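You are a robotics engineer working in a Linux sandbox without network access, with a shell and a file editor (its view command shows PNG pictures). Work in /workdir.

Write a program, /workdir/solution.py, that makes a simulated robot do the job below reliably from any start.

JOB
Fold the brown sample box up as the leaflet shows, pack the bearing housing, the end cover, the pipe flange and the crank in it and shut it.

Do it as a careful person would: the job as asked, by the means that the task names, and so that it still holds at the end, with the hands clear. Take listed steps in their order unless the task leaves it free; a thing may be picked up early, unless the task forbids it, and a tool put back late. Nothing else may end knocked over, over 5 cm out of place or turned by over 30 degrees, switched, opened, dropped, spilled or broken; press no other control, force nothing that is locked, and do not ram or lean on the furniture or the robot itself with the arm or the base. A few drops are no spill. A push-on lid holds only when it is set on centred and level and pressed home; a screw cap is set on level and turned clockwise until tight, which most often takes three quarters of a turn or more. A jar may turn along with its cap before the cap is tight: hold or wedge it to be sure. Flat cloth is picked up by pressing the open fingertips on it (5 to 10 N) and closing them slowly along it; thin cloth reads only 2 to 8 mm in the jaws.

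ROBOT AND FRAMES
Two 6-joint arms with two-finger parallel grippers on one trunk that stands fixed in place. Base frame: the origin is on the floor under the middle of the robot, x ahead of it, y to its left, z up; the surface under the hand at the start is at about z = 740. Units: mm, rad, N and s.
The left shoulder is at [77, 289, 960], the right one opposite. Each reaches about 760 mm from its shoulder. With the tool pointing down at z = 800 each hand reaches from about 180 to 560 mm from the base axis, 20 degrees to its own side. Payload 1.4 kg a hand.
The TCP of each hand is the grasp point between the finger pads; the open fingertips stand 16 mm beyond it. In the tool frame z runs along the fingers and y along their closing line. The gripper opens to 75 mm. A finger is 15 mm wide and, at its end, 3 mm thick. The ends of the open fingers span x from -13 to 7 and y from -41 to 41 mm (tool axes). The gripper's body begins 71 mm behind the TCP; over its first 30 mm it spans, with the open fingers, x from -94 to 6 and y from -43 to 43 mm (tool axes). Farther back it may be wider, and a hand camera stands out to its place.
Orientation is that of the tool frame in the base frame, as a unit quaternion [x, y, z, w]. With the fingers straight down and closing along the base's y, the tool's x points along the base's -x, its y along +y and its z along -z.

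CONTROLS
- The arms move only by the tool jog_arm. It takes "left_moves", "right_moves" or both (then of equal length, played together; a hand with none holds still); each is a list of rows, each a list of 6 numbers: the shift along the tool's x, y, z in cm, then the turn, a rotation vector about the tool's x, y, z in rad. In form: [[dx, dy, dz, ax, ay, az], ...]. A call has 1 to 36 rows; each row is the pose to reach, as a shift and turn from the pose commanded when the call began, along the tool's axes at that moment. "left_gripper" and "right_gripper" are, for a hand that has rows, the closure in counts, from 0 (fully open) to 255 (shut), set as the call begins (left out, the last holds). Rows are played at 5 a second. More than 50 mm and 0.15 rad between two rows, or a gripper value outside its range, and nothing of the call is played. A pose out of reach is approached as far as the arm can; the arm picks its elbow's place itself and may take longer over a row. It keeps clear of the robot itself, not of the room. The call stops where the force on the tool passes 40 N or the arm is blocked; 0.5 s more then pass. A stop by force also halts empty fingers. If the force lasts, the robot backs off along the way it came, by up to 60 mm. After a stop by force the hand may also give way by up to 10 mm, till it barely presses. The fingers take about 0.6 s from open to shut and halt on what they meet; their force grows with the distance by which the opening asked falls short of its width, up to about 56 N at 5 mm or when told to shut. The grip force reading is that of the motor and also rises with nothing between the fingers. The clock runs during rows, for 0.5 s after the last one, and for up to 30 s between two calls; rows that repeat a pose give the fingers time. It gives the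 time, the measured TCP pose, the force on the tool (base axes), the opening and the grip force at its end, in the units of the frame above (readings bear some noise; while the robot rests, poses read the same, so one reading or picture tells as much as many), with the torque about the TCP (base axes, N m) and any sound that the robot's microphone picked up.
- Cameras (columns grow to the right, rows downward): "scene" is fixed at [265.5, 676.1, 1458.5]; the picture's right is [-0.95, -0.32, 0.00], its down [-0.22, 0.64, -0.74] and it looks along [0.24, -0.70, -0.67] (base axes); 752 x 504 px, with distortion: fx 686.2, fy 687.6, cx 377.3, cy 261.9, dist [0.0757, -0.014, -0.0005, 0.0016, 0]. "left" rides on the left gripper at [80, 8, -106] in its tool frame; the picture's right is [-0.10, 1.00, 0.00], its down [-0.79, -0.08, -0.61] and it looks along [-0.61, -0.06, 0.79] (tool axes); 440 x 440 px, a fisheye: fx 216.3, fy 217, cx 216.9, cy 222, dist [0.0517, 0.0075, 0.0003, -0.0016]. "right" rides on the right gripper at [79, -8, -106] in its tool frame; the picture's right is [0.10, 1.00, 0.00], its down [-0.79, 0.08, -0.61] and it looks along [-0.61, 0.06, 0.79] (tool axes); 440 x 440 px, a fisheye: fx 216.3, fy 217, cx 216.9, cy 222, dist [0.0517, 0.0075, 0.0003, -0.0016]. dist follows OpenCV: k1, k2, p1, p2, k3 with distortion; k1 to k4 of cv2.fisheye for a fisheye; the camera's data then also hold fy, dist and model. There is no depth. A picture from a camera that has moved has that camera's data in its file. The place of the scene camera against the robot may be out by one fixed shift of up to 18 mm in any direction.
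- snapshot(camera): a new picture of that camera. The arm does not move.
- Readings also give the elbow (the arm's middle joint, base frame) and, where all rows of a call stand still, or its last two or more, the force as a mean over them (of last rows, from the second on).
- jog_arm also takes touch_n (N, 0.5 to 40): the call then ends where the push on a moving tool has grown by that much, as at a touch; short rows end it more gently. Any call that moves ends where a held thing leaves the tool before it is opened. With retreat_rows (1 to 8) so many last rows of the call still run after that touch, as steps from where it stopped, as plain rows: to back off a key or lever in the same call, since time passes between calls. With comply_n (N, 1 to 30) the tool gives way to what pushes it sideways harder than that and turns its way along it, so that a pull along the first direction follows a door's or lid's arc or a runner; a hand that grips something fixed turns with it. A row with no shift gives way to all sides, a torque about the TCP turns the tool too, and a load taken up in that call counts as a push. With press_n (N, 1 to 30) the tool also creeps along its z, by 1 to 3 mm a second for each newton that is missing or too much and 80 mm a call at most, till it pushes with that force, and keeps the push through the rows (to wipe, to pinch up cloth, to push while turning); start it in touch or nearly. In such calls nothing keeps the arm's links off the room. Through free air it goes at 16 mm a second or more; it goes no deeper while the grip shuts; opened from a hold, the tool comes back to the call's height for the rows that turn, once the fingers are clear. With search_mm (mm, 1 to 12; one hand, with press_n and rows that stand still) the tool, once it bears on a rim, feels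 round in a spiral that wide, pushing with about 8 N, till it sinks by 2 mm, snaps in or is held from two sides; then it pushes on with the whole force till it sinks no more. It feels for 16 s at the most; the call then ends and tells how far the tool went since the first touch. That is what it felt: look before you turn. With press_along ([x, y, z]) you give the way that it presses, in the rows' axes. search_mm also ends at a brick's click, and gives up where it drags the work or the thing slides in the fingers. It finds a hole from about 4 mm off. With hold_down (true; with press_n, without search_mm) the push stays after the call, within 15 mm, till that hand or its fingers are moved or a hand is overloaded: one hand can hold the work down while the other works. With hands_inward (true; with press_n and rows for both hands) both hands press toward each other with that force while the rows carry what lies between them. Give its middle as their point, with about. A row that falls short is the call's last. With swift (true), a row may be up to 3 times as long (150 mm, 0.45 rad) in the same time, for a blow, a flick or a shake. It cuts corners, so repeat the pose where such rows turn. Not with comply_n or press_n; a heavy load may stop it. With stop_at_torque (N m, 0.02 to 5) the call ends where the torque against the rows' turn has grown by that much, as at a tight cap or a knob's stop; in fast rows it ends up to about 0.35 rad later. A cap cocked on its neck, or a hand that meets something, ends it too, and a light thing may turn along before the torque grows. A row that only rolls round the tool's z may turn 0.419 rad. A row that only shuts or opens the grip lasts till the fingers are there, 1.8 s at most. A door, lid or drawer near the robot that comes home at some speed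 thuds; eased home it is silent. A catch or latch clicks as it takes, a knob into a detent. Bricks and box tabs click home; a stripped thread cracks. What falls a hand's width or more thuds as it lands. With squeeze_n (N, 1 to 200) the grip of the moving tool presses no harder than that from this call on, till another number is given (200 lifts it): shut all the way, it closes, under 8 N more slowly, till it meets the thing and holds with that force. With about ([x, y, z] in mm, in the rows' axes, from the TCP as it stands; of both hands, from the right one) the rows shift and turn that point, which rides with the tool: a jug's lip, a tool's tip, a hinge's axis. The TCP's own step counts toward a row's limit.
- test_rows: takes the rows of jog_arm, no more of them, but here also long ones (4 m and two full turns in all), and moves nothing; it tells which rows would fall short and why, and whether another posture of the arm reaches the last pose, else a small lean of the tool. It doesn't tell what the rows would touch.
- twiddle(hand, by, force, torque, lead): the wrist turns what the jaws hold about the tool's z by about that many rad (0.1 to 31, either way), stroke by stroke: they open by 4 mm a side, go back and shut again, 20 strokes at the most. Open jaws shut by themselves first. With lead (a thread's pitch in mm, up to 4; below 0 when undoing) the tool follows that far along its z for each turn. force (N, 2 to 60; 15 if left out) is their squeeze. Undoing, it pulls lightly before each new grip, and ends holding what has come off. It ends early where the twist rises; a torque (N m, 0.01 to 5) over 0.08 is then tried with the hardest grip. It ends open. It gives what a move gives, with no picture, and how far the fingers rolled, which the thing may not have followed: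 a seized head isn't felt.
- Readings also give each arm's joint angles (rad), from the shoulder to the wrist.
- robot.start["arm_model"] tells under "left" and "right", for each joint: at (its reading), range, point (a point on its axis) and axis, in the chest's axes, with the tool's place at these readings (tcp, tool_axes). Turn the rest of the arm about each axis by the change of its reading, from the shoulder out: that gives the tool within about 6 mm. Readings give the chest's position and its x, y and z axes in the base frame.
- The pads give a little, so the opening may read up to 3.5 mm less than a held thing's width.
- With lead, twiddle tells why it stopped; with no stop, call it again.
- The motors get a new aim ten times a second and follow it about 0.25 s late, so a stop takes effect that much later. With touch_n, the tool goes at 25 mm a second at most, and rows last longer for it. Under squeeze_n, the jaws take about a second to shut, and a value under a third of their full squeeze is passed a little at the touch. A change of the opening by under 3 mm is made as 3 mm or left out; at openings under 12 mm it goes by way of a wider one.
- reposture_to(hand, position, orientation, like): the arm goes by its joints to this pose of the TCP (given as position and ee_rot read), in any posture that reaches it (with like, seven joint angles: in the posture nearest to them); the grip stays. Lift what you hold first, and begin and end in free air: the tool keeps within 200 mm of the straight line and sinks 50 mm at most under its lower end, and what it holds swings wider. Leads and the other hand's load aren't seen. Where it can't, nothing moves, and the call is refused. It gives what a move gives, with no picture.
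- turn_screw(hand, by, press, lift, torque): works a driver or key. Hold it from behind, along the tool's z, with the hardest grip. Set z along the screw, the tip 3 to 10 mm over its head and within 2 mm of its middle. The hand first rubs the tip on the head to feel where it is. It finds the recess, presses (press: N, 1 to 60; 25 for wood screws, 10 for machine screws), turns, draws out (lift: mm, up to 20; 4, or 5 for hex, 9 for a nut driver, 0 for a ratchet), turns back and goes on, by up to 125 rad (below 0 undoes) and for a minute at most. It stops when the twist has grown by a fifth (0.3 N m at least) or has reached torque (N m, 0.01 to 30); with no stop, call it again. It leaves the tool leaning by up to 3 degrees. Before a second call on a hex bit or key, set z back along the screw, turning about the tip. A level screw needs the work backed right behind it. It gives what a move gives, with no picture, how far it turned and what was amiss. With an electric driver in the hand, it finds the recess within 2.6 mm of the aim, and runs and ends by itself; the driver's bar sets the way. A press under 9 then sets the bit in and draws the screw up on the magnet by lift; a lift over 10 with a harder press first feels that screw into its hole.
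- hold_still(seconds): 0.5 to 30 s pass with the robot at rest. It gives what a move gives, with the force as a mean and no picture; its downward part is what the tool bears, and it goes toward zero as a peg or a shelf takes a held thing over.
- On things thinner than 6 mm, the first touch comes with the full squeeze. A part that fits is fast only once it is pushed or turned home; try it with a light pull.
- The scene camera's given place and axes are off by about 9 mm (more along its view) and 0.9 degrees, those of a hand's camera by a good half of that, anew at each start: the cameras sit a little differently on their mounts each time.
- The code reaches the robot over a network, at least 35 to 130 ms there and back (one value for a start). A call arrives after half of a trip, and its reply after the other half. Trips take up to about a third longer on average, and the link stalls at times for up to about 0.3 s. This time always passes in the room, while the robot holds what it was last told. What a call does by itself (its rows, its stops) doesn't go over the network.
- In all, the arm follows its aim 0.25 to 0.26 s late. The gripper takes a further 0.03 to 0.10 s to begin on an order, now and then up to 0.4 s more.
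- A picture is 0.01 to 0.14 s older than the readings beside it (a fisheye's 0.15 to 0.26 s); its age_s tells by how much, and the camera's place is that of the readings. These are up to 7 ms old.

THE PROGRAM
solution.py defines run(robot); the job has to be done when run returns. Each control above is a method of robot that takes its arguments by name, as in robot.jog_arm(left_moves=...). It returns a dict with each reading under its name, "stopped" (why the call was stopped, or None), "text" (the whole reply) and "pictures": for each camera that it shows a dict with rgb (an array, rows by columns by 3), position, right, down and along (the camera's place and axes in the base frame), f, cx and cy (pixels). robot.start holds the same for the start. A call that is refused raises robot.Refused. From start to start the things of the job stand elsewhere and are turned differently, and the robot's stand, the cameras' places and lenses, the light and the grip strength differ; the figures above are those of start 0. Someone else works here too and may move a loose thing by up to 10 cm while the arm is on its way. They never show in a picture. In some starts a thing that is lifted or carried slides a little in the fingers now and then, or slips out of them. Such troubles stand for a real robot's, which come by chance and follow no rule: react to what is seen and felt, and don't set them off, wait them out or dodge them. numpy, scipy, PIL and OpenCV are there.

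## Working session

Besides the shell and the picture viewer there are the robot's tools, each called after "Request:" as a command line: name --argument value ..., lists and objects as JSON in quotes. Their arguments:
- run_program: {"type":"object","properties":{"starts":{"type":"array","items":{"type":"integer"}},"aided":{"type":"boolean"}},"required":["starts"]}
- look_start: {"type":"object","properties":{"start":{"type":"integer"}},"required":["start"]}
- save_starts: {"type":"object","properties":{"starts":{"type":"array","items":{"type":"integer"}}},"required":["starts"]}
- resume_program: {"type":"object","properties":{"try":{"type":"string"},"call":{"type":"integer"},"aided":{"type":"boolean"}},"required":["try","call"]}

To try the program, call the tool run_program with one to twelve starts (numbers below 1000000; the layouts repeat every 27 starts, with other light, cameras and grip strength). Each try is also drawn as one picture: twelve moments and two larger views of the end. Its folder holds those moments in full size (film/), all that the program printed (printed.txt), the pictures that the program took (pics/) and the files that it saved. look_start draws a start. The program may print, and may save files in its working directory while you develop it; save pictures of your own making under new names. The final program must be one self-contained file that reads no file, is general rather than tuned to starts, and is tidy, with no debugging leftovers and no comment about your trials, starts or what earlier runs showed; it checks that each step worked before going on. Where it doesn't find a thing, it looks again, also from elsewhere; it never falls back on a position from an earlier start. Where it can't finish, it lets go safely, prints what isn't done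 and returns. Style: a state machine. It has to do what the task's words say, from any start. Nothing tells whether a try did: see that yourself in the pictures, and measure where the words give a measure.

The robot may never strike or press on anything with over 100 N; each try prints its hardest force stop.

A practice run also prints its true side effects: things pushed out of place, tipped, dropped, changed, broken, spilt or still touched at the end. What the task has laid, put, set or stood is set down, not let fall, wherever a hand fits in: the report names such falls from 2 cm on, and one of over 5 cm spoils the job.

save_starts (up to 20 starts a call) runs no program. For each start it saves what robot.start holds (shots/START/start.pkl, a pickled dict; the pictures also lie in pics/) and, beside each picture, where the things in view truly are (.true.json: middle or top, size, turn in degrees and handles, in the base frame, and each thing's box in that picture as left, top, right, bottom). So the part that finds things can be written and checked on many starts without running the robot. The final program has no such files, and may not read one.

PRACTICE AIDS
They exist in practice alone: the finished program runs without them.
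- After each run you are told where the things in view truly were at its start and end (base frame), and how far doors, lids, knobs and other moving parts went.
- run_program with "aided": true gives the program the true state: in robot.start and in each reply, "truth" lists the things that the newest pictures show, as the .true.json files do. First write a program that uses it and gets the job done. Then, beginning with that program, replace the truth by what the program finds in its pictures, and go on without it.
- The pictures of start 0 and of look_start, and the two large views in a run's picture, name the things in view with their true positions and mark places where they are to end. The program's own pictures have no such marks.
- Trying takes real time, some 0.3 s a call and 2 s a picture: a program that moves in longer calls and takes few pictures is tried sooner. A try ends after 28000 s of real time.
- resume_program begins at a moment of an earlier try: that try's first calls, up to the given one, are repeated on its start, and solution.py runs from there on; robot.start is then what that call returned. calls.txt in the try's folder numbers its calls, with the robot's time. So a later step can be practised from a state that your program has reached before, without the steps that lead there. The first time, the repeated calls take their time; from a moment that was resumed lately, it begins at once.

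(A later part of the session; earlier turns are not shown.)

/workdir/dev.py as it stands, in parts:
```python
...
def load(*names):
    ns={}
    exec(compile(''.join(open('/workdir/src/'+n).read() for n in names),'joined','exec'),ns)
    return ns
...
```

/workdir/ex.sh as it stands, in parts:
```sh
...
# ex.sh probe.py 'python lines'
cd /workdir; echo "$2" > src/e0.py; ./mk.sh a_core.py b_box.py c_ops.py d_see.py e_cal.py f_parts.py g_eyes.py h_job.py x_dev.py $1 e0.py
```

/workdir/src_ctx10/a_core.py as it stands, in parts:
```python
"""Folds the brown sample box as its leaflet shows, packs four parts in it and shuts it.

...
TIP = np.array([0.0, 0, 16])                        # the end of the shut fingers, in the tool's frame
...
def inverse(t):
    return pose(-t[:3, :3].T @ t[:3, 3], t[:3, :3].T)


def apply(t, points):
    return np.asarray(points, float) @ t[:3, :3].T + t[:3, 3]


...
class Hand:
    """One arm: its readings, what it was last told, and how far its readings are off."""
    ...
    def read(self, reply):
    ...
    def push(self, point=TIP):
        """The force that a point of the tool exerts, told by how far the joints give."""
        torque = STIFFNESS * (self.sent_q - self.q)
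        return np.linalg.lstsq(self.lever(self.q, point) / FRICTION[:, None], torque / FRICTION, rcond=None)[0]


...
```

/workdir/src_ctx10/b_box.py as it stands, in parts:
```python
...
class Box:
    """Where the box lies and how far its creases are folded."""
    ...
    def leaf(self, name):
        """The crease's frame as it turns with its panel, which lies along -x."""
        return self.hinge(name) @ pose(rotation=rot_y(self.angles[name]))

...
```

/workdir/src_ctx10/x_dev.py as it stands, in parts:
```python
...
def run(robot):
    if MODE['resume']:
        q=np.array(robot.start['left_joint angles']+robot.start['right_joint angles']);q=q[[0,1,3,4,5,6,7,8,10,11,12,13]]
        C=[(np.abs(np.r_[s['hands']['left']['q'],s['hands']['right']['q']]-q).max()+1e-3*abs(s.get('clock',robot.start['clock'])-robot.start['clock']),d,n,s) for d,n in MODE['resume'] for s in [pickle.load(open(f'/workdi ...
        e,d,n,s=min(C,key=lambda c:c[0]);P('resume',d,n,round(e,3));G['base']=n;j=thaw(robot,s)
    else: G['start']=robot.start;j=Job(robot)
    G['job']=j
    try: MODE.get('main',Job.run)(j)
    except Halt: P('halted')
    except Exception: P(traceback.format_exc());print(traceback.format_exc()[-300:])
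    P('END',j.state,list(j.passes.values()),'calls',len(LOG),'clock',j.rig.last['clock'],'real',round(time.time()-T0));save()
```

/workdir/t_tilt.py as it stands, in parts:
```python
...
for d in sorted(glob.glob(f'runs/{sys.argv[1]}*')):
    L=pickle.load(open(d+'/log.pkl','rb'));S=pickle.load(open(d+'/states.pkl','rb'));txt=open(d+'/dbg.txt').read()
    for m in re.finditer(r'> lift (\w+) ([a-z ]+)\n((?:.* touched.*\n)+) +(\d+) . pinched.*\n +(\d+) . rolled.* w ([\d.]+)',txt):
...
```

```bash
cd /workdir; python3 - <<'E'
import re,glob
ok={}
for d in sorted(glob.glob('runs/073*')):
    t=open(d+'/dbg.txt').read()
    for m in re.finditer(r'> lift \w+ ([a-z ]+)\n((?:.* touched.*\n)+).*pinched.*\n.*rolled.* w ([\d.]+)',t):
        ok.setdefault(m[1].split()[-1],[]).append(float(m[3])>20)
print({k:(sum(v),len(v)) for k,v in ok.items()})
for d in sorted(glob.glob('runs/073*')+glob.glob('runs/069*')):
    t=open(d+'/dbg.txt').read();i=t.index('> curl')
    print(d[5:],[re.search(r' F\d+.*?(?= B| LW| RW| FL|$)',x)[0] for x in re.findall(r'true \(.*',t[i:])[:3]], re.search(r'curled (.*) w',t)[1])
E
python3 tr.py 073_start61 427 440 right; echo; python3 tr.py 073_start58 423 438 right
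```

```text
{'side': (33, 36), 'wall': (24, 24), 'flap': (14, 20), 'wing': (36, 43)}
069_start28 [' F52 T53 I24', ' F52 T56 I35', ' F52 T56 I62'] [ -1.3 -60.3  30.6] F [-0.1 -2.5 -8.4]
069_start29 [' F52 T50 I23', ' F52 T55 I34', ' F89 T80 I99'] [  1.4 -57.8  30.9] F [-0.3 -3.  -8.9]
069_start31 [' F52 T53 I23', ' F52 T57 I34', ' F89 T81 I97'] [ -1.4 -59.5  30.8] F [-0.  -1.7 -7.9]
069_start33 [' F53 T53 I23', ' F53 T56 I35', ' F89 T79 I100'] [  0.5 -61.1  32.1] F [-0.3 -1.8 -9.9]
069_start37 [' F52 T51 I23', ' F89 T81 I98', ' F89 T81 I98'] [ -0.6 -59.8  30.5] F [-0.1 -2.2 -8.6]
069_start38 [' F52 T51 I23', ' F89 T81 I98', ' F89 T81 I98'] [ -0.1 -57.5  31. ] F [-0.1 -2.4 -8. ]
069_start40 [' F52 T50 I25', ' F89 T81 I98', ' F89 T81 I98'] [ -1.9 -57.5  31.3] F [ 0.  -2.6 -8.8]
069_start42 [' F52 T51 I24', ' F52 T56 I35', ' F89 T78 I101'] [ -0.7 -59.9  30.9] F [-0.2 -2.4 -9. ]
069_start43 [' F52 T51 I23', ' F52 T56 I35', ' F89 T77 I101'] [ -2.2 -58.5  32.1] F [-0.  -2.8 -9.8]
069_start51 [' F52 T53 I22', ' F89 T82 I97', ' F89 T82 I97'] [  0.6 -60.   30.8] F [-0.2 -1.3 -7.9]
073_start54 [' F52 T48 I27', ' F52 T54 I62', ' F90 T75 I104'] [  0.3 -57.9  31.7] F [-0.2 -1.6 -8. ]
073_start55 [' F52 T51 I24', ' F52 T56 I36', ' F52 T55 I62'] [ -0.2 -59.9  31.1] F [-0.1 -2.6 -9. ]
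073_start57 [' F52 T50 I28', ' F52 T55 I41', ' F89 T77 I102'] [ -0.4 -59.5  30.1] F [-0.1 -2.3 -7.9]
073_start58 [' F52 T48 I26', ' F52 T54 I62', ' F52 T27 I74'] [ -0.1 -58.7  32.2] F [-0.3 -1.4 -8.3]
073_start59 [' F52 T51 I26', ' F89 T81 I98', ' F89 T81 I98'] [ -1.5 -58.   30.9] F [-0.  -1.5 -7.7]
073_start61 [' F51 T11 I64', ' F52 T15 I76', ' F52 T12 I76'] [  1.  -59.8  34. ] F [ -0.1  -2.1 -10. ]
073_start62 [' F52 T51 I26', ' F89 T80 I98', ' F89 T80 I98'] [  0.7 -59.2  29. ] F [-0.2 -2.9 -8.3]
073_start63 [' F52 T47 I26', ' F89 T81 I98', ' F89 T81 I98'] [ -0.3 -58.8  32.3] F [-0.2 -1.5 -8.6]
073_start65 [' F52 T51 I26', ' F89 T80 I98', ' F89 T80 I98'] [ -0.5 -59.7  29.4] F [-0.2 -2.4 -7.6]
073_start66 [' F52 T52 I27', ' F89 T82 I97', ' F89 T82 I97'] [ -1.  -59.1  31.8] F [-0.1 -1.8 -8.5]
073_start67 [' F52 T48 I25', ' F52 T54 I62', ' F90 T75 I104'] [ -2.1 -56.3  32.5] F [-0.1 -1.5 -7.6]
073_start78 [' F52 T52 I26', ' F52 T55 I62', ' F52 T55 I64'] [ -0.2 -60.9  31.4] F [-0.1 -2.3 -9.3]
427 snap r [   2.4 -192.   167. ] aim [   2.1 -191.6  170. ] z[-1.  1.] F[ 0.2 -0.1  1.4] w0 I25 T1 LB87 RB88 F47 RF87 
428 jog_ r [ -71.8 -285.4  160.4] aim [ -72.6 -285.4  160. ] z[ 0. -0.] F[-0.1 -0.  -0.3] w0 RS91 LS87 LF84 
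429 jog_ r [ -72.  -285.9  160.4] aim [ -72.6 -285.4  160. ] z[ 0. -0.] F[-0.   0.  -0.3] w0  
430 jog_ r [   3.1 -125.2   93.8] aim [  -0.  -122.9   89.8] z[ 1. 50.] F[ 0.1  1.4 -2. ] w27  
431 jog_ r [   2.4 -108.2   62.2] aim [  -0.  -105.4   59.5] z[ 1. 50.] F[ 0.1  1.4 -1.8] w27  
432 jog_ r [ -0.3 -77.6  73.4] aim [  0.1 -70.8  77.4] z[-0. 54.] F[0.1 1.6 0.1] w27 F69 RF88 LF87 
433 jog_ r [ -0.2 -59.8  69.6] aim [ -0.3 -54.   69.2] z[ 0. 45.] F[-0.   1.8 -1.4] w27 I28 T4 F82 LF89 
434 jog_ r [ -0.6 -42.7  63.7] aim [ -1.1 -29.3  61.6] z[-0. 39.] F[-0.1  3.9 -3.7] w27 I40 T11 F91 LF90 
435 jog_ r [ -0.7 -37.   54. ] aim [ -2.5 -29.8  39.5] z[-1. 27.] F[ 0.3  3.6 -8.3] w27 I56 T21 
436 jog_ r [ -0.5 -37.4  44.8] aim [ -4.4 -41.8  26.1] z[-1. 19.] F[ 0.3  1.1 -9.1] w27 I75 T24 
437 jog_ r [  0.4 -44.6  36.9] aim [ -6.9 -54.9  17. ] z[ 0. 12.] F[-0.2 -0.7 -9.4] w27 I106 F86 RF89 LF89 
438 jog_ r [  0.5 -46.5  35.2] aim [ -8.  -61.5  13.9] z[-0.  9.] F[ -0.   -1.5 -10.1] w27 I111 F85 
439 hold r [  2.4 -44.5  35.1] aim [ -6.6 -59.6  13.9] z[-0.  9.] F[ -0.1  -1.5 -10. ] w27  
440 jog_ r [  1.4 -62.1  99.6] aim [  1.3 -61.8 101.8] z[-1. 30.] F[ 0.2 -0.   1. ] w27 I64 T11 F51 RF88 LF85 

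423 jog_ r [ -59.3 -286.5  158.6] aim [ -59.5 -287.1  160. ] z[-1.  0.] F[ 0.3 -0.   0.6] w0 RB83 LB90 RS90 LS92 I26 F52 RF87 LF91 
424 jog_ r [ -59.3 -286.5  158.6] aim [ -59.5 -287.1  160. ] z[-1.  0.] F[ 0.3 -0.   0.6] w0  
425 jog_ r [   1.2 -119.8   66.7] aim [  -0.  -118.5   65.2] z[ 0. 70.] F[ 0.3  0.8 -0.4] w42 T48 
426 jog_ r [   2.1 -119.7   41. ] aim [  -0.  -118.5   40.2] z[ 0. 70.] F[ 0.   0.6 -0.2] w42  
427 jog_ r [ -0.2 -96.2  40.9] aim [ -0.7 -93.2  43.5] z[-1. 72.] F[0.3 1.  0. ] w42 F59 
428 jog_ r [ -1.3 -69.8  45.6] aim [ -2.2 -61.8  49.6] z[-1. 74.] F[ 0.2  3.4 -1.1] w42 F78 RF89 
429 jog_ r [ -0.2 -59.9  37.6] aim [ -2.1 -49.2  37.3] z[-0. 54.] F[-0.1  4.4 -3.3] w38 T56 F91 RF90 
430 jog_ r [ -0.1 -59.8  29.3] aim [ -1.1 -52.7  24.7] z[ 0. 30.] F[-0.1  2.7 -4. ] w35 T74 I34 
431 jog_ r [ -0.2 -62.4  21.7] aim [ -1.2 -58.6  11.9] z[ 0. 13.] F[-0.1  1.7 -6.1] w30 T88 I39 
432 jog_ r [ -0.6 -65.2  15. ] aim [ -1.9 -64.7   2. ] z[-0.  6.] F[ 0.1  1.  -7.5] w25 T98 I48 F88 LF90 
433 jog_ r [  0.1 -65.8   4.8] aim [ -3.8 -68.8  -7.7] z[-0.  6.] F[ 0.1  0.4 -7.6] w25 I57 
434 jog_ r [  0.1 -64.7   5.5] aim [ -0.9 -65.4   2.1] z[-0.  6.] F[ 0.1  0.2 -2.3] w25  
435 jog_ r [ -0.5 -72.7   4.9] aim [  0.3 -70.6   4.9] z[-1.  1.] F[ 0.2  0.2 -0.4] w9 F90 I110 T70 
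436 jog_ r [ -0.4 -74.4   1.9] aim [-11.9 -84.1 -31.1] z[-1. -0.] F[ -0.   -0.1 -19.7] w9  
437 jog_ r [ -0.6 -73.4   4.8] aim [ -0.  -72.9   6.4] z[-0.  0.] F[ 0.1 -0.   0.7] w9  
438 jog_ r [  2.7 -70.7   6. ] aim [  1.5 -71.    6.4] z[-0.  0.] F[ 0.1 -0.  -0.1] w60 I108 T70 
```

```bash
cd /workdir; rng(){ grep -A14 "> roll_in" runs/$1/dbg.txt | grep -m${2:-1} "shut 38" | tail -1 | awk '{print $1}'; }; for r in 073_start55 073_start57 073_start59 073_start66; do n=$(rng $r); echo == $r; python3 tr.py $r $((n-1)) $((n+9)) right | sed -E 's/ (LF|RF|LS|RS|LB|RB)[-0-9]+//g; s/ jog_ r//; s/ +/ /g; s/\[ /[/g; s/aim.*z\[[^]]*\]//'; done
```

```text
== 073_start55
424 [-2.5 -68.3 45.5]  F[-0.2 3.8 -1.2] w42 T51 I24 F76 
425 [-1. -57.8 38.5]  F[-0. 3.9 -3.5] w38 T56 F91 
426 [-1.6 -58. 27.5]  F[0.1 1.9 -3.5] w34 T78 I31 
427 [-0.4 -59.6 21.5]  F[-0.1 1. -5.7] w30 T91 I36 
428 [-0.2 -63.5 15.9]  F[0.2 0.7 -8.3] w24 T98 I48 
429 [0.2 -64.2 8.6]  F[0.1 0.2 -9.5] w24 I55 
430 [1. -64.5 9.4]  F[0.1 0.2 -4.6] w24 
431 [0.9 -65.3 10.4]  F[0.3 -1.4 -3.6] w19 I66 F88 T93 
432 [0.3 -66.4 7.2]  F[0.2 -0.9 -22.6] w20 I68 T91 
433 [0.5 -65.5 10.5]  F[0.3 -1.6 -2.5] w20 
434 [2.2 -70.9 9.1]  F[-0.1 -0.2 -1.6] w60 F52 I36 T56 
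== 073_start57
380 [-1.5 -67.5 46.7]  F[0.5 3.6 -0.9] w42 T50 I28 F79 
381 [-1. -59.3 37.3]  F[0.1 4.2 -3.4] w38 T53 F91 
382 [-1.7 -59. 29.2]  F[-0.1 2.3 -4.1] w34 T72 I34 
383 [-1.3 -61.3 22.2]  F[0.1 1.5 -6.3] w28 T88 I40 
384 [-0.8 -64.2 15.4]  F[0.1 0.7 -7.9] w24 T98 I48 
385 [-0.2 -64.6 7.2]  F[0.1 0.3 -8.6] w24 I56 
386 [-0.4 -64.3 8. ]  F[0.1 0.1 -3.5] w24 
387 [-0.6 -67. 8.5]  F[0.2 -1.1 -2.2] w19 I74 F88 T88 
388 [-0.7 -67.5 7. ]  F[0.2 -0.8 -22.3] w19 I76 
389 [1.1 -68.7 8.8]  F[0.1 -1.3 -1.6] w19 
390 [2. -71.2 8.7]  F[0.1 -0.4 -1.5] w60 F52 I41 T55 
== 073_start59
358 [-1.9 -64.6 45. ]  F[0.2 3.3 -0.4] w42 T51 I26 F84 
359 [-1.7 -58.7 35.4]  F[-0.1 3.3 -1.8] w38 T59 F91 
360 [-1.5 -58.6 28.4]  F[-0.1 2.1 -3.1] w34 T76 I33 
361 [-1.6 -61.3 20.9]  F[0.1 1.4 -5.4] w28 T92 I39 
362 [-1.1 -64.7 15.6]  F[0.1 0.9 -7.9] w24 T98 I48 
363 [-0.9 -64.5 7.4]  F[0.1 0.3 -8.7] w24 I56 
364 [-0.4 -64.8 7.9]  F[0.1 0.3 -3.5] w24 
365 [-0.3 -71.2 9.5]  F[0.2 0.2 -2.8] w9 I110 T71 
366 [-0.3 -73.1 5.1]  F[-0.1 -0. -21.2] w9 I100 T81 click, click
367 [-0.2 -73.1 6.8]  F[0. 0. -0.3] w9 
368 [-0.5 -74.7 6.8]  F[-0. -0.1 -0.2] w60 I98 
== 073_start66
373 [-1.1 -65. 46.8]  F[-0.1 2.6 -0.3] w42 T53 I27 F84 
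374 [-1.1 -59.6 37. ]  F[0. 4.2 -2.9] w39 T58 F91 
375 [-1.8 -60. 26.9]  F[0. 2.5 -3.1] w34 T79 I35 F89 
376 [-1.2 -61.5 21.8]  F[-0. 1.5 -6. ] w29 T92 I38 F90 
377 [-1.6 -64.6 15.3]  F[0.2 0.7 -7.7] w23 T98 I50 
378 [-0.4 -65.4 8.4]  F[0.2 0.4 -9.4] w24 I56 
379 [-0.1 -64.6 8.4]  F[0.1 0.1 -3.9] w24 
380 [-0.4 -71.7 9.8]  F[0.3 0.3 -3. ] w9 I109 T72 
381 [-0.1 -74.2 2.3]  F[-0.1 -0. -20.1] w9 I98 T82 click, click
382 [-0.7 -73.5 1.5]  F[0.1 -0.2 2.4] w9 
383 [-0.8 -76.9 4.2]  F[0.2 0.2 0.9] w60 I97 
```

```bash
cd /workdir; rng(){ grep -A14 "> roll_in" runs/$1/dbg.txt | grep -m${2:-1} "shut 38" | tail -1 | awk '{print $1}'; }; for r in "073_start58 2" "073_start58 5" "073_start61 2"; do n=$(rng $r); echo == $r; python3 tr.py ${r% *} $((n-2)) $((n+9)) right | sed -E 's/ (LF|RF|LS|RS|LB|RB)[-0-9]+//g; s/ jog_ r//; s/ +/ /g; s/\[ /[/g; s/aim.*z\[[^]]*\]//'; done
```

```text
== 073_start58 2
449 [-1.4 -81.7 43. ]  F[0. 0.3 0.5] w43 T54 I62 F54 
450 [-0.5 -63.6 44.1]  F[0.3 4. -0.8] w43 F84 
451 [-1.1 -59.3 34.9]  F[-0.1 3.4 -1.8] w38 F89 
452 [-0.6 -61.9 24.7]  F[-0.2 2.3 -2.1] w34 I67 T61 F81 
453 [-1. -62.8 15.9]  F[-0. 1.4 -2.7] w33 I115 F78 T14 
454 [-1.1 -63.6 14.7]  F[-0.1 0.3 -7.4] w31 I130 F82 T-1 
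455 [-0.8 -63.2 13.7]  F[0.3 0.5 -12.4] w30 I131 
456 [-0.4 -63. 14.4]  F[0.2 0.3 -7.1] w30 
457 [-0.2 -64.6 14.3]  F[0.2 -1. -5.2] w30 
458 [-0.9 -63.6 1.5]  F[0. 0. 0.] w27 F86 I113 T31 
459 [-0.3 -63.8 1.3]  F[-0.1 0.1 0.1] w27 
460 [-0.3 -63.8 1.3]  F[-0.1 0.1 0.1] w27 
== 073_start58 5
524 [-1.2 -88.7 42.7]  F[0.1 0.4 -0.1] w43 I77 T26 F52 
525 [-1.8 -63.5 44.2]  F[0.2 3.8 -0.2] w43 F86 
526 [-0.9 -61.1 33.9]  F[-0.1 3.9 -1.8] w38 F88 
527 [-1. -60.3 27.1]  F[-0.3 2.1 -2.6] w34 T34 I85 F88 
528 [-1.3 -63.5 17.6]  F[-0.2 1.4 -3.6] w30 I98 T43 F83 
529 [-1.6 -64.8 8.6]  F[-0.1 0.3 -3.6] w25 I107 F87 T44 
530 [-0.3 -65. 0.8]  F[-0.1 -0.1 -4.8] w25 
531 [-0.8 -64.7 2. ]  F[-0. -0.2 0.1] w25 
532 [-1.2 -71.8 2.6]  F[-0. -0.1 1.4] w9 F91 I124 T54 
533 [-1.6 -73.3 -0.7]  F[-0.1 -0.4 -17.9] w9 I121 T58 
534 [-2.4 -72.5 2.4]  F[0.2 -0.4 2.4] w9 
535 [-1.9 -72.4 4. ]  F[0.1 -0.3 1.4] w60 F52 I77 T26 
== 073_start61 2
473 [-1.1 -92.4 43.1]  F[0.3 0.6 -0.3] w42 I76 T15 F52 
474 [-0.6 -63.2 51.6]  F[0.3 3.6 -2.2] w42 F82 
475 [0. -55.5 48.4]  F[0.5 5.5 -7.5] w38 F91 
476 [-0.5 -54.9 43.1]  F[0.6 3.7 -10.8] w34 
477 [0. -57. 39.7]  F[0.7 2.4 -15.2] w30 I82 T16 
478 [0.5 -70.2 36.6]  F[0.6 2.9 -19.1] w25 T23 I102 F73 
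479 [0. -63.1 3.8]  F[-0. -0.4 -6.9] w25 I125 F88 T24 
480 [-0.4 -65. 1.9]  F[-0.1 0.1 -0.2] w34 F72 I115 T8 
481 [-0.8 -66.5 3.2]  F[0.1 -1.2 0.9] w33 F71 T9 
482 [-0.3 -67.3 1.3]  F[-0. -1.1 -19.1] w34 I113 T12 
483 [-0.9 -67.1 1.8]  F[0.1 -1.7 2.5] w34 
484 [-1.5 -73.3 4.8]  F[0.1 -0.4 0.9] w60 F52 I76 
```

```bash
cd /workdir; cat > t_roll.py <<'E'
from dev import *
import re
ns=load('a_core.py','b_box.py');globals().update({k:v for k,v in ns.items() if not k.startswith('__')})
def tname(n): return n.replace('brown sample box','').strip() or 'box'
out=[]
for d in sorted(sum((glob.glob(f'runs/{a}*') for a in sys.argv[1:]),[])):
    L=pickle.load(open(d+'/log.pkl','rb'));S=pickle.load(open(d+'/states.pkl','rb'));txt=open(d+'/dbg.txt').read();base=min(S)
    for k,m in enumerate(list(re.finditer(r'(\d+) r pressed',txt))[:3]):
        n=int(m[1]);s=S[min([k for k in S if k>n] or [max(S)])];h=Hand('right',s['start']);h.__dict__.update(s['hands']['right']);inv=inverse(s['box'][0])
        def st(c):
            l=L[c-1-base];h.q=l['q']['right'];T={tname(t['name']):t.get('now') for t in l['r'].get('truth',[])};p=apply(inv@h.pose,TIP)
            return f"z{p[2]:.1f} w{l['r']['right_gripper_width']:.0f} f{l['r']['right_finger_force']:.0f} {T.get('front wall',0):.0f}/{T.get('wall top',0):.0f}/{T.get('inner wall',0):.0f}"
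        out.append((k,'click' in str(L[n-1-base]['r'].get('heard'))+str(L[n-2-base]['r'].get('heard')),d[14:],st(n-2),st(n-1),st(n)))
for o in sorted(out): print(*o,sep=' | ')
E
python3 t_roll.py 069 073
```

```text
0 | False | 28 | z9.4 w24 f3 91/98/54 | z9.6 w20 f58 88/93/65 | z6.8 w20 f14 88/93/66
0 | False | 29 | z10.9 w25 f2 89/98/52 | z10.9 w20 f51 88/94/64 | z7.3 w20 f17 88/94/65
0 | False | 31 | z9.6 w24 f3 90/99/54 | z10.5 w20 f48 88/95/63 | z7.9 w20 f17 88/94/64
0 | False | 33 | z9.8 w24 f3 91/99/54 | z10.5 w20 f50 88/93/65 | z7.1 w20 f17 88/92/66
0 | False | 42 | z10.0 w24 f4 90/98/54 | z10.3 w20 f52 88/94/64 | z7.3 w20 f18 88/93/65
0 | False | 43 | z10.5 w24 f3 90/98/53 | z11.0 w20 f53 88/94/64 | z8.4 w20 f18 88/93/66
0 | False | 54 | z5.7 w24 f2 88/98/58 | z8.2 w8 f33 90/70/110 | z5.7 w9 f40 90/71/109
0 | False | 55 | z9.4 w24 f3 91/98/55 | z10.4 w19 f57 88/93/66 | z7.2 w20 f14 88/91/68
0 | False | 57 | z8.0 w24 f2 90/98/55 | z8.5 w19 f44 88/88/74 | z7.0 w19 f16 88/87/76
0 | False | 58 | z5.5 w25 f3 88/98/57 | z4.9 w9 f38 90/70/110 | z1.9 w9 f37 90/71/109
0 | False | 61 | z1.4 w24 f3 90/18/131 | z0.2 w17 f37 91/29/132 | z0.2 w17 f15 91/33/130
0 | False | 67 | z6.4 w25 f3 90/98/55 | z8.8 w9 f42 90/71/109 | z8.5 w9 f42 90/71/109
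0 | False | 78 | z9.3 w23 f2 88/98/56 | z10.5 w17 f48 89/80/85 | z7.7 w9 f36 90/71/109
0 | True | 37 | z8.6 w24 f3 90/98/56 | z10.3 w9 f52 90/70/110 | z4.7 w9 f16 90/81/100
0 | True | 38 | z7.0 w24 f3 88/98/58 | z8.3 w8 f54 90/72/108 | z5.1 w9 f17 90/81/100
0 | True | 40 | z6.3 w24 f3 88/98/58 | z7.8 w9 f56 90/71/109 | z6.3 w9 f15 90/81/100
0 | True | 51 | z7.9 w24 f3 90/98/56 | z9.0 w9 f44 90/71/109 | z1.3 w9 f15 90/82/99
0 | True | 59 | z7.9 w24 f3 90/98/56 | z9.5 w9 f53 90/71/110 | z5.1 w9 f16 90/81/100
0 | True | 62 | z4.8 w25 f3 88/98/56 | z5.0 w9 f42 90/71/110 | z0.4 w9 f15 90/80/100
0 | True | 63 | z7.2 w25 f2 91/98/54 | z8.9 w8 f52 90/71/109 | z3.7 w9 f15 90/81/100
0 | True | 65 | z6.7 w24 f2 88/98/56 | z7.8 w8 f54 90/71/110 | z4.1 w9 f17 90/80/100
0 | True | 66 | z8.4 w24 f3 90/98/56 | z9.8 w9 f52 90/72/109 | z2.3 w9 f14 90/82/98
1 | False | 28 | z6.0 w24 f3 88/97/60 | z7.5 w9 f30 90/71/109 | z4.7 w9 f30 90/72/108
1 | False | 29 | z6.5 w23 f2 88/98/59 | z7.7 w8 f49 90/68/112 | z3.3 w9 f15 90/80/101
1 | False | 33 | z3.9 w24 f2 88/97/59 | z4.0 w8 f51 90/67/113 | z-0.4 w9 f16 90/79/102
1 | False | 42 | z2.4 w25 f2 88/97/58 | z3.1 w8 f45 90/71/109 | z-0.4 w9 f16 90/74/106
1 | False | 43 | z2.5 w24 f2 88/97/59 | z3.3 w9 f30 90/72/109 | z0.4 w9 f29 90/72/108
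1 | False | 54 | z1.3 w25 f2 87/70/85 | z1.6 w8 f56 90/71/109 | z-0.1 w9 f18 90/72/108
1 | False | 55 | z2.0 w25 f2 88/96/59 | z2.7 w9 f43 90/70/110 | z0.3 w8 f42 90/71/109
1 | False | 57 | z0.7 w24 f2 88/92/65 | z2.0 w8 f52 90/71/110 | z0.1 w9 f15 90/75/106
1 | False | 58 | z7.7 w29 f47 83/-1/131 | z7.9 w29 f46 84/-1/132 | z-1.1 w27 f14 86/22/120
1 | False | 61 | z1.9 w34 f44 72/8/115 | z3.2 w33 f44 71/9/115 | z1.3 w34 f17 72/12/113
1 | False | 67 | z0.5 w24 f1 87/72/85 | z1.3 w9 f22 90/70/110 | z0.6 w9 f22 90/72/109
1 | False | 78 | z2.4 w23 f1 87/73/85 | z3.3 w8 f50 90/70/110 | z0.4 w9 f18 90/71/109
1 | True | 31 | z6.0 w24 f2 88/98/59 | z7.5 w9 f46 90/69/111 | z2.6 w9 f15 90/82/99
2 | False | 28 | z0.9 w25 f1 87/72/83 | z2.2 w8 f60 90/70/110 | z-0.6 w9 f15 90/72/108
2 | False | 55 | z1.3 w25 f0 87/71/84 | z2.9 w8 f60 90/70/110 | z-0.7 w9 f16 90/75/106
2 | False | 58 | z1.9 w25 f2 87/43/108 | z2.6 w8 f51 91/56/123 | z-0.7 w9 f16 91/58/121
2 | False | 61 | z-0.4 w25 f2 88/23/125 | z0.5 w18 f46 91/25/135 | z-0.1 w18 f16 91/27/134
2 | False | 78 | z2.3 w25 f1 87/71/84 | z3.2 w8 f50 90/71/110 | z0.3 w9 f17 90/71/109
```

```bash
cd /workdir; cat > t_curl.py <<'E'
from dev import *
import re
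ns=load('a_core.py','b_box.py');globals().update({k:v for k,v in ns.items() if not k.startswith('__')})
def tname(n): return n.replace('brown sample box','').strip() or 'box'
for d in sorted(sum((glob.glob(f'runs/{a}*') for a in sys.argv[1:]),[])):
    L=pickle.load(open(d+'/log.pkl','rb'));S=pickle.load(open(d+'/states.pkl','rb'));txt=open(d+'/dbg.txt').read();base=min(S)
    for m in list(re.finditer(r'(\d+) r curled',txt))[:1]:
        n=int(m[1]);s=S[min([k for k in S if k>n] or [max(S)])];h=Hand('right',s['start']);h.__dict__.update(s['hands']['right']);out=[];k0=max(k for k in S if k<n)
        for c in range(k0+6,n):
            l=L[c-1-base];h.q=l['q']['right'];h.sent_q=l['sent']['right'];T={tname(t['name']):t.get('now') for t in l['r'].get('truth',[])}
            a={k:T.get(k,0) for k in('front wall','wall top','inner wall')}
            if not(a['front wall']>75 and a['wall top']+a['inner wall']<105 and a['inner wall']>32): continue
            b=Box(s['box'][0],a);t=inverse(b.leaf('inner wall'))@h.pose
            tips=[apply(t,(0,y*13.5,16)) for y in(1,-1)];p=min(tips,key=lambda p:abs(p[2]+1.4));f=b.place[:3,:3].T@h.push()
            out.append(f"{a['wall top']:.0f}/{a['inner wall']:.0f} s{-p[0]:.0f} n{p[2]+1.4:.0f} F{f[1]:.0f},{-f[2]:.0f}")
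        print(d[5:8],d[14:],' | '.join(out[:3]))
E
python3 t_curl.py 069 073
```

```text
069 28 12/38 s17 n4 F5,4 | 26/44 s17 n3 F5,8 | 45/44 s17 n2 F2,9
069 29 11/36 s20 n5 F5,4 | 22/44 s21 n4 F5,9 | 40/44 s48 n-2 F2,10
069 31 10/33 s16 n3 F4,2 | 16/42 s17 n4 F6,7 | 35/43 s44 n1 F4,9
069 33 9/33 s15 n2 F5,3 | 14/41 s16 n3 F6,7 | 22/44 s16 n3 F5,10
069 37 16/43 s17 n4 F6,6 | 28/44 s18 n3 F4,9 | 43/44 s44 n-2 F2,10
069 38 11/35 s20 n4 F5,4 | 20/44 s20 n3 F5,8 | 42/45 s20 n2 F2,8
069 40 9/35 s18 n4 F4,3 | 20/45 s20 n3 F5,7 | 37/46 s20 n2 F3,9
069 42 11/36 s18 n3 F5,4 | 22/44 s18 n3 F5,7 | 37/44 s45 n-0 F3,9
069 43 11/34 s18 n4 F5,3 | 15/42 s18 n4 F6,9 | 28/43 s19 n4 F4,10
069 51 12/36 s16 n2 F6,4 | 19/42 s16 n2 F6,8 | 38/42 s43 n-0 F4,9
073 54 15/46 s20 n3 F5,6 | 28/51 s47 n1 F4,9 | 47/51 s20 n2 F1,9
073 55 12/38 s18 n3 F5,4 | 22/46 s18 n3 F5,8 | 40/46 s19 n2 F3,9
073 57 11/40 s18 n3 F5,3 | 20/50 s19 n3 F5,8 | 39/52 s19 n2 F3,9
073 58 10/37 s17 n2 F4,3 | 15/47 s17 n3 F6,7 | 28/49 s45 n2 F4,9
073 59 11/39 s16 n3 F5,3 | 16/48 s17 n3 F6,8 | 32/49 s43 n1 F4,9
073 61 11/40 s22 n5 F4,4 | 21/56 s51 n1 F4,8 | 24/75 s23 n2 F1,9
073 62 9/36 s16 n2 F5,4 | 15/46 s17 n2 F6,7 | 24/49 s17 n2 F5,10
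073 63 8/35 s16 n2 F4,3 | 16/48 s17 n3 F5,7 | 29/49 s44 n2 F3,10
073 65 11/38 s18 n3 F5,4 | 20/47 s18 n3 F5,8 | 39/48 s19 n2 F2,9
073 66 8/35 s17 n3 F4,3 | 14/47 s18 n2 F6,8 | 28/49 s45 n-1 F4,9
073 67 12/40 s19 n4 F5,3 | 28/47 s46 n3 F4,8 | 50/47 s19 n1 F1,8
073 78 8/34 s17 n2 F4,3 | 15/46 s17 n3 F6,7 | 28/48 s44 n2 F4,9
```

```bash
cd /workdir; grep -h "SOUND" runs/073*/dbg.txt | sort | uniq -c; grep -A3 "r pressed" runs/069_start29/dbg.txt runs/073_start54/dbg.txt | cut -c1-130 | grep -v measure; grep "true (\|> \|^[0-9]* t=\|seen" runs/073_start62/dbg.txt | sed -n '/shut #1/,$p' | sed -E 's/ (LF|RF|LS|RS|LB|RB|F|T|I)[-0-9]+//g' | head -12;  grep -A12 "shut #1$" runs/073_start62/dbg.txt | grep slope
```

```text
      5    SOUND heard click, click
runs/069_start29/dbg.txt:      367 r pressed [  0.5 -64.6   7.3] F [  0.2  -1.2 -22.3] w 19.7
runs/069_start29/dbg.txt-371 t=638 front #6
runs/069_start29/dbg.txt-    seen (382,-115,-1.5) LS91 RS91 LF87 RF90 LB82 RB92 F56 T39 I54
--
runs/069_start29/dbg.txt:      389 r pressed [  0.8 -71.5   3.3] F [ -0.1  -0.3 -20.1] w 9.1
runs/069_start29/dbg.txt-393 t=670 front #7
runs/069_start29/dbg.txt-    seen (383,-113,-1.6) LS92 RS90 LF87 RF90 LB82 RB92 F88 T103 I76
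--
runs/073_start54/dbg.txt:      461 r pressed [ -0.3 -72.3   5.7] F [ -0.   -0.2 -21.6] w 8.7
runs/073_start54/dbg.txt-465 t=800 front #6
runs/073_start54/dbg.txt-    seen (383,-110,-1.2) LS91 RS89 LF86 RF85 LB88 RB94 F54 T51 I66
--
runs/073_start54/dbg.txt:      483 r pressed [  0.2 -72.1  -0.1] F [ -0.1  -0.4 -18.2] w 9.0
runs/073_start54/dbg.txt-487 t=832 front #7
runs/073_start54/dbg.txt-    seen (383,-108,-1.3) LS91 RS89 LF86 RF85 LB88 RB94 F87 T102 I78
693 t=1189 shut #1
   > lower_lid
704 t=1209 shut #2
    seen (415,-3,90.4) B33 LW55 RW56 FL104
    true (415,-2,90.4) B34 L9 LW57 RW57 FL102
   > lower_lid
719 t=1234 shut #3
    seen (416,-5,91.4) B32 L3 LW56 RW57 FL104
    true (417,-5,91.6) B34 LW58 RW58 FL102
   > lower_lid
734 t=1259 shut #4
    seen (416,-6,91.5) B32 L3 LW56 RW56 FL104
      696 l slope 52 [ 90.5 154.  125.4] F [-5.3  0.1  0.7] w 0.0
      697 l slope 68 [ 91.5 121.  140.6] F [-5.4 -0.2  0.1] w 0.0
      698 l slope 85 [ 91.6  84.7 143.1] F [-4.9 -0.4 -1.3] w 0.0
      699 l slope 101 [ 91.6  45.2 133.7] F [-4.5 -0.  -0.8] w 0.0
      700 l slope 118 [ 79.   16.1 121.7] F [-1.8  0.4 -0.5] w 0.0
      701 l slope 134 [ 70.1  -3.6 103.2] F [-0.2  0.2  0.4] w 0.0
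      702 l slope 151 [ 68.  -17.7  79.5] F [-0.4 -0.   0.4] w 0.0
      703 l slope 167 [ 66.1 -25.8  53.1] F [-0.4 -0.  -0.4] w 0.0
```

```bash
cd /workdir; for s in 59 63 67 65 54 55 66 62; do echo -n "$s: "; grep "true (\|> \|^[0-9]* t=" runs/073_start$s/dbg.txt | sed -n '/shut #1$/,$p' | sed -E 's/.*true.* I[-0-9]+//; s/^([0-9]+) t=[0-9]+ shut #[0-9]+/@\1/; s/ +/ /g; s/_lid.*//' | tr '\n' ' ' | cut -c1-330; echo; done; python3 tr.py 073_start62 694 704 left right | sed -E 's/ (LF|RF|LS|RS|LB|RB)[-0-9]+//g; s/ jog_//; s/ +/ /g; s/\[ /[/g; s/ z\[[^]]*\]//g; s/ w0//g; s/aim \[[^]]*\]//g'
```

```text
59: @608  > lower @619  B33 L10 LW58 RW57 FL102  > lower @634  B34 L8 LW58 RW59 FL102  > lower @649  B37 L2 LW58 RW59 FL102  > lower @664  B91 L58 LW90 RW89 FL102  > press @673  B91 L92 LW88 RW87 FL102 

63: @689  > lower @700  B32 L9 LW56 RW59 FL102  > lower @715  B32 LW56 RW59 FL102  > lower @730  B34 LW56 RW59 FL102  > lower @745  B91 L75 LW87 RW87 FL102  > press @754  B90 L92 LW87 RW87 FL103 

67: @710  > lower @721  B32 L9 LW57 RW57 FL102  > lower @736  B35 LW57 RW57 FL102  > lower @751  B37 LW57 RW57 FL102  > lower @766  B42 L19 LW59 RW58 FL102  > lower @781  B68 L54 LW82 RW82 FL102  > press @790  B91 L90 LW87 RW87 FL102 

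65: @658  > lower @669  B34 L13 LW57 RW57 FL102  > lower @684  B39 L8 LW58 RW59 FL102  > lower @699  B91 L71 LW88 RW87 FL102  > press @708  B91 L92 LW87 RW87 FL102 

54: @725  > lower @736  B36 L2 LW57 RW56 FL102  > lower @751  B88 L52 LW83 RW83 FL102  > press @760  B91 L92 LW87 RW87 FL102 

55: @713  > lower @724  B84 L28 LW56 RW57 FL102  > lower @739  B65 L62 LW85 RW85 FL102  > press @748  B91 L90 LW87 RW87 FL102 

66: @673  > lower @684  B36 LW58 RW57 FL102  > lower @699  B90 L58 LW88 RW88 FL102  > press @708  B91 L92 LW87 RW87 FL102 

62: @693  > lower @704  B34 L9 LW57 RW57 FL102  > lower @719  B34 LW58 RW58 FL102  > lower @734  B35 LW58 RW58 FL102  > lower @749  B36 LW58 RW58 FL102  > lower @764  B37 LW58 RW58 FL102  > lower @779  B38 LW58 RW58 FL102  > lower @794  B38 LW58 RW58 FL102  > lower @809  B38 LW58 RW58 FL102  > lower @824  B40 LW58 RW58 FL102  > lowe

694 l [122.7 185.9 124. ]  F[-1.3 0.4 -2.6] r [-122.7 184.2 124.3]  F[1.7 0.5 -3.6] RW55 LW56 FL102 B36 
695 l [91. 183. 100.8]  F[-5.7 0.2 -0.9] r [-91.3 181.5 100.4]  F[5.9 0.4 -1.3] LW97 RW98 
696 l [90.5 154. 125.4]  F[-5.3 0.1 0.7] r [-90.8 153.3 124.9]  F[5.4 0.1 -0.2] RW99 L1 B50 
697 l [91.5 121. 140.6]  F[-5.4 -0.2 0.1] r [-90.8 121. 140.4]  F[5.3 -0.3 0.6] L4 B61 
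698 l [91.6 84.7 143.1]  F[-4.9 -0.4 -1.3] r [-91.9 84.5 142. ]  F[4.8 -0.3 -1.1] LW95 L8 B72 
699 l [91.6 45.2 133.7]  F[-4.5 -0. -0.8] r [-90.4 46.2 134.4]  F[4.4 -0.2 -0.8] LW97 L9 B85 
700 l [79. 16.1 121.7]  F[-1.8 0.4 -0.5] r [-76.3 17.8 122.4]  F[1.3 0.1 -0.3] T80 LW57 RW57 I98 
701 l [70.1 -3.6 103.2]  F[-0.2 0.2 0.4] r [-69.6 -3.6 103. ]  F[0.2 0.1 0.5] F89 B34 
702 l [67.2 -18.8 79.5]  F[-0.4 -0. 0.4] r [-67.7 -17.6 79.5]  F[0.2 -0.1 0.6] 
703 l [65.3 -26.9 53.1]  F[-0.4 -0. -0.4] r [-67.8 -26.5 53.1]  F[0.8 -0.1 -0.4] 
704 l [109.4 -23.6 102.7]  F[0.8 -0.1 1.3] r [-111.7 -24.7 101.4]  F[-0.5 -0.2 1.4] 
```

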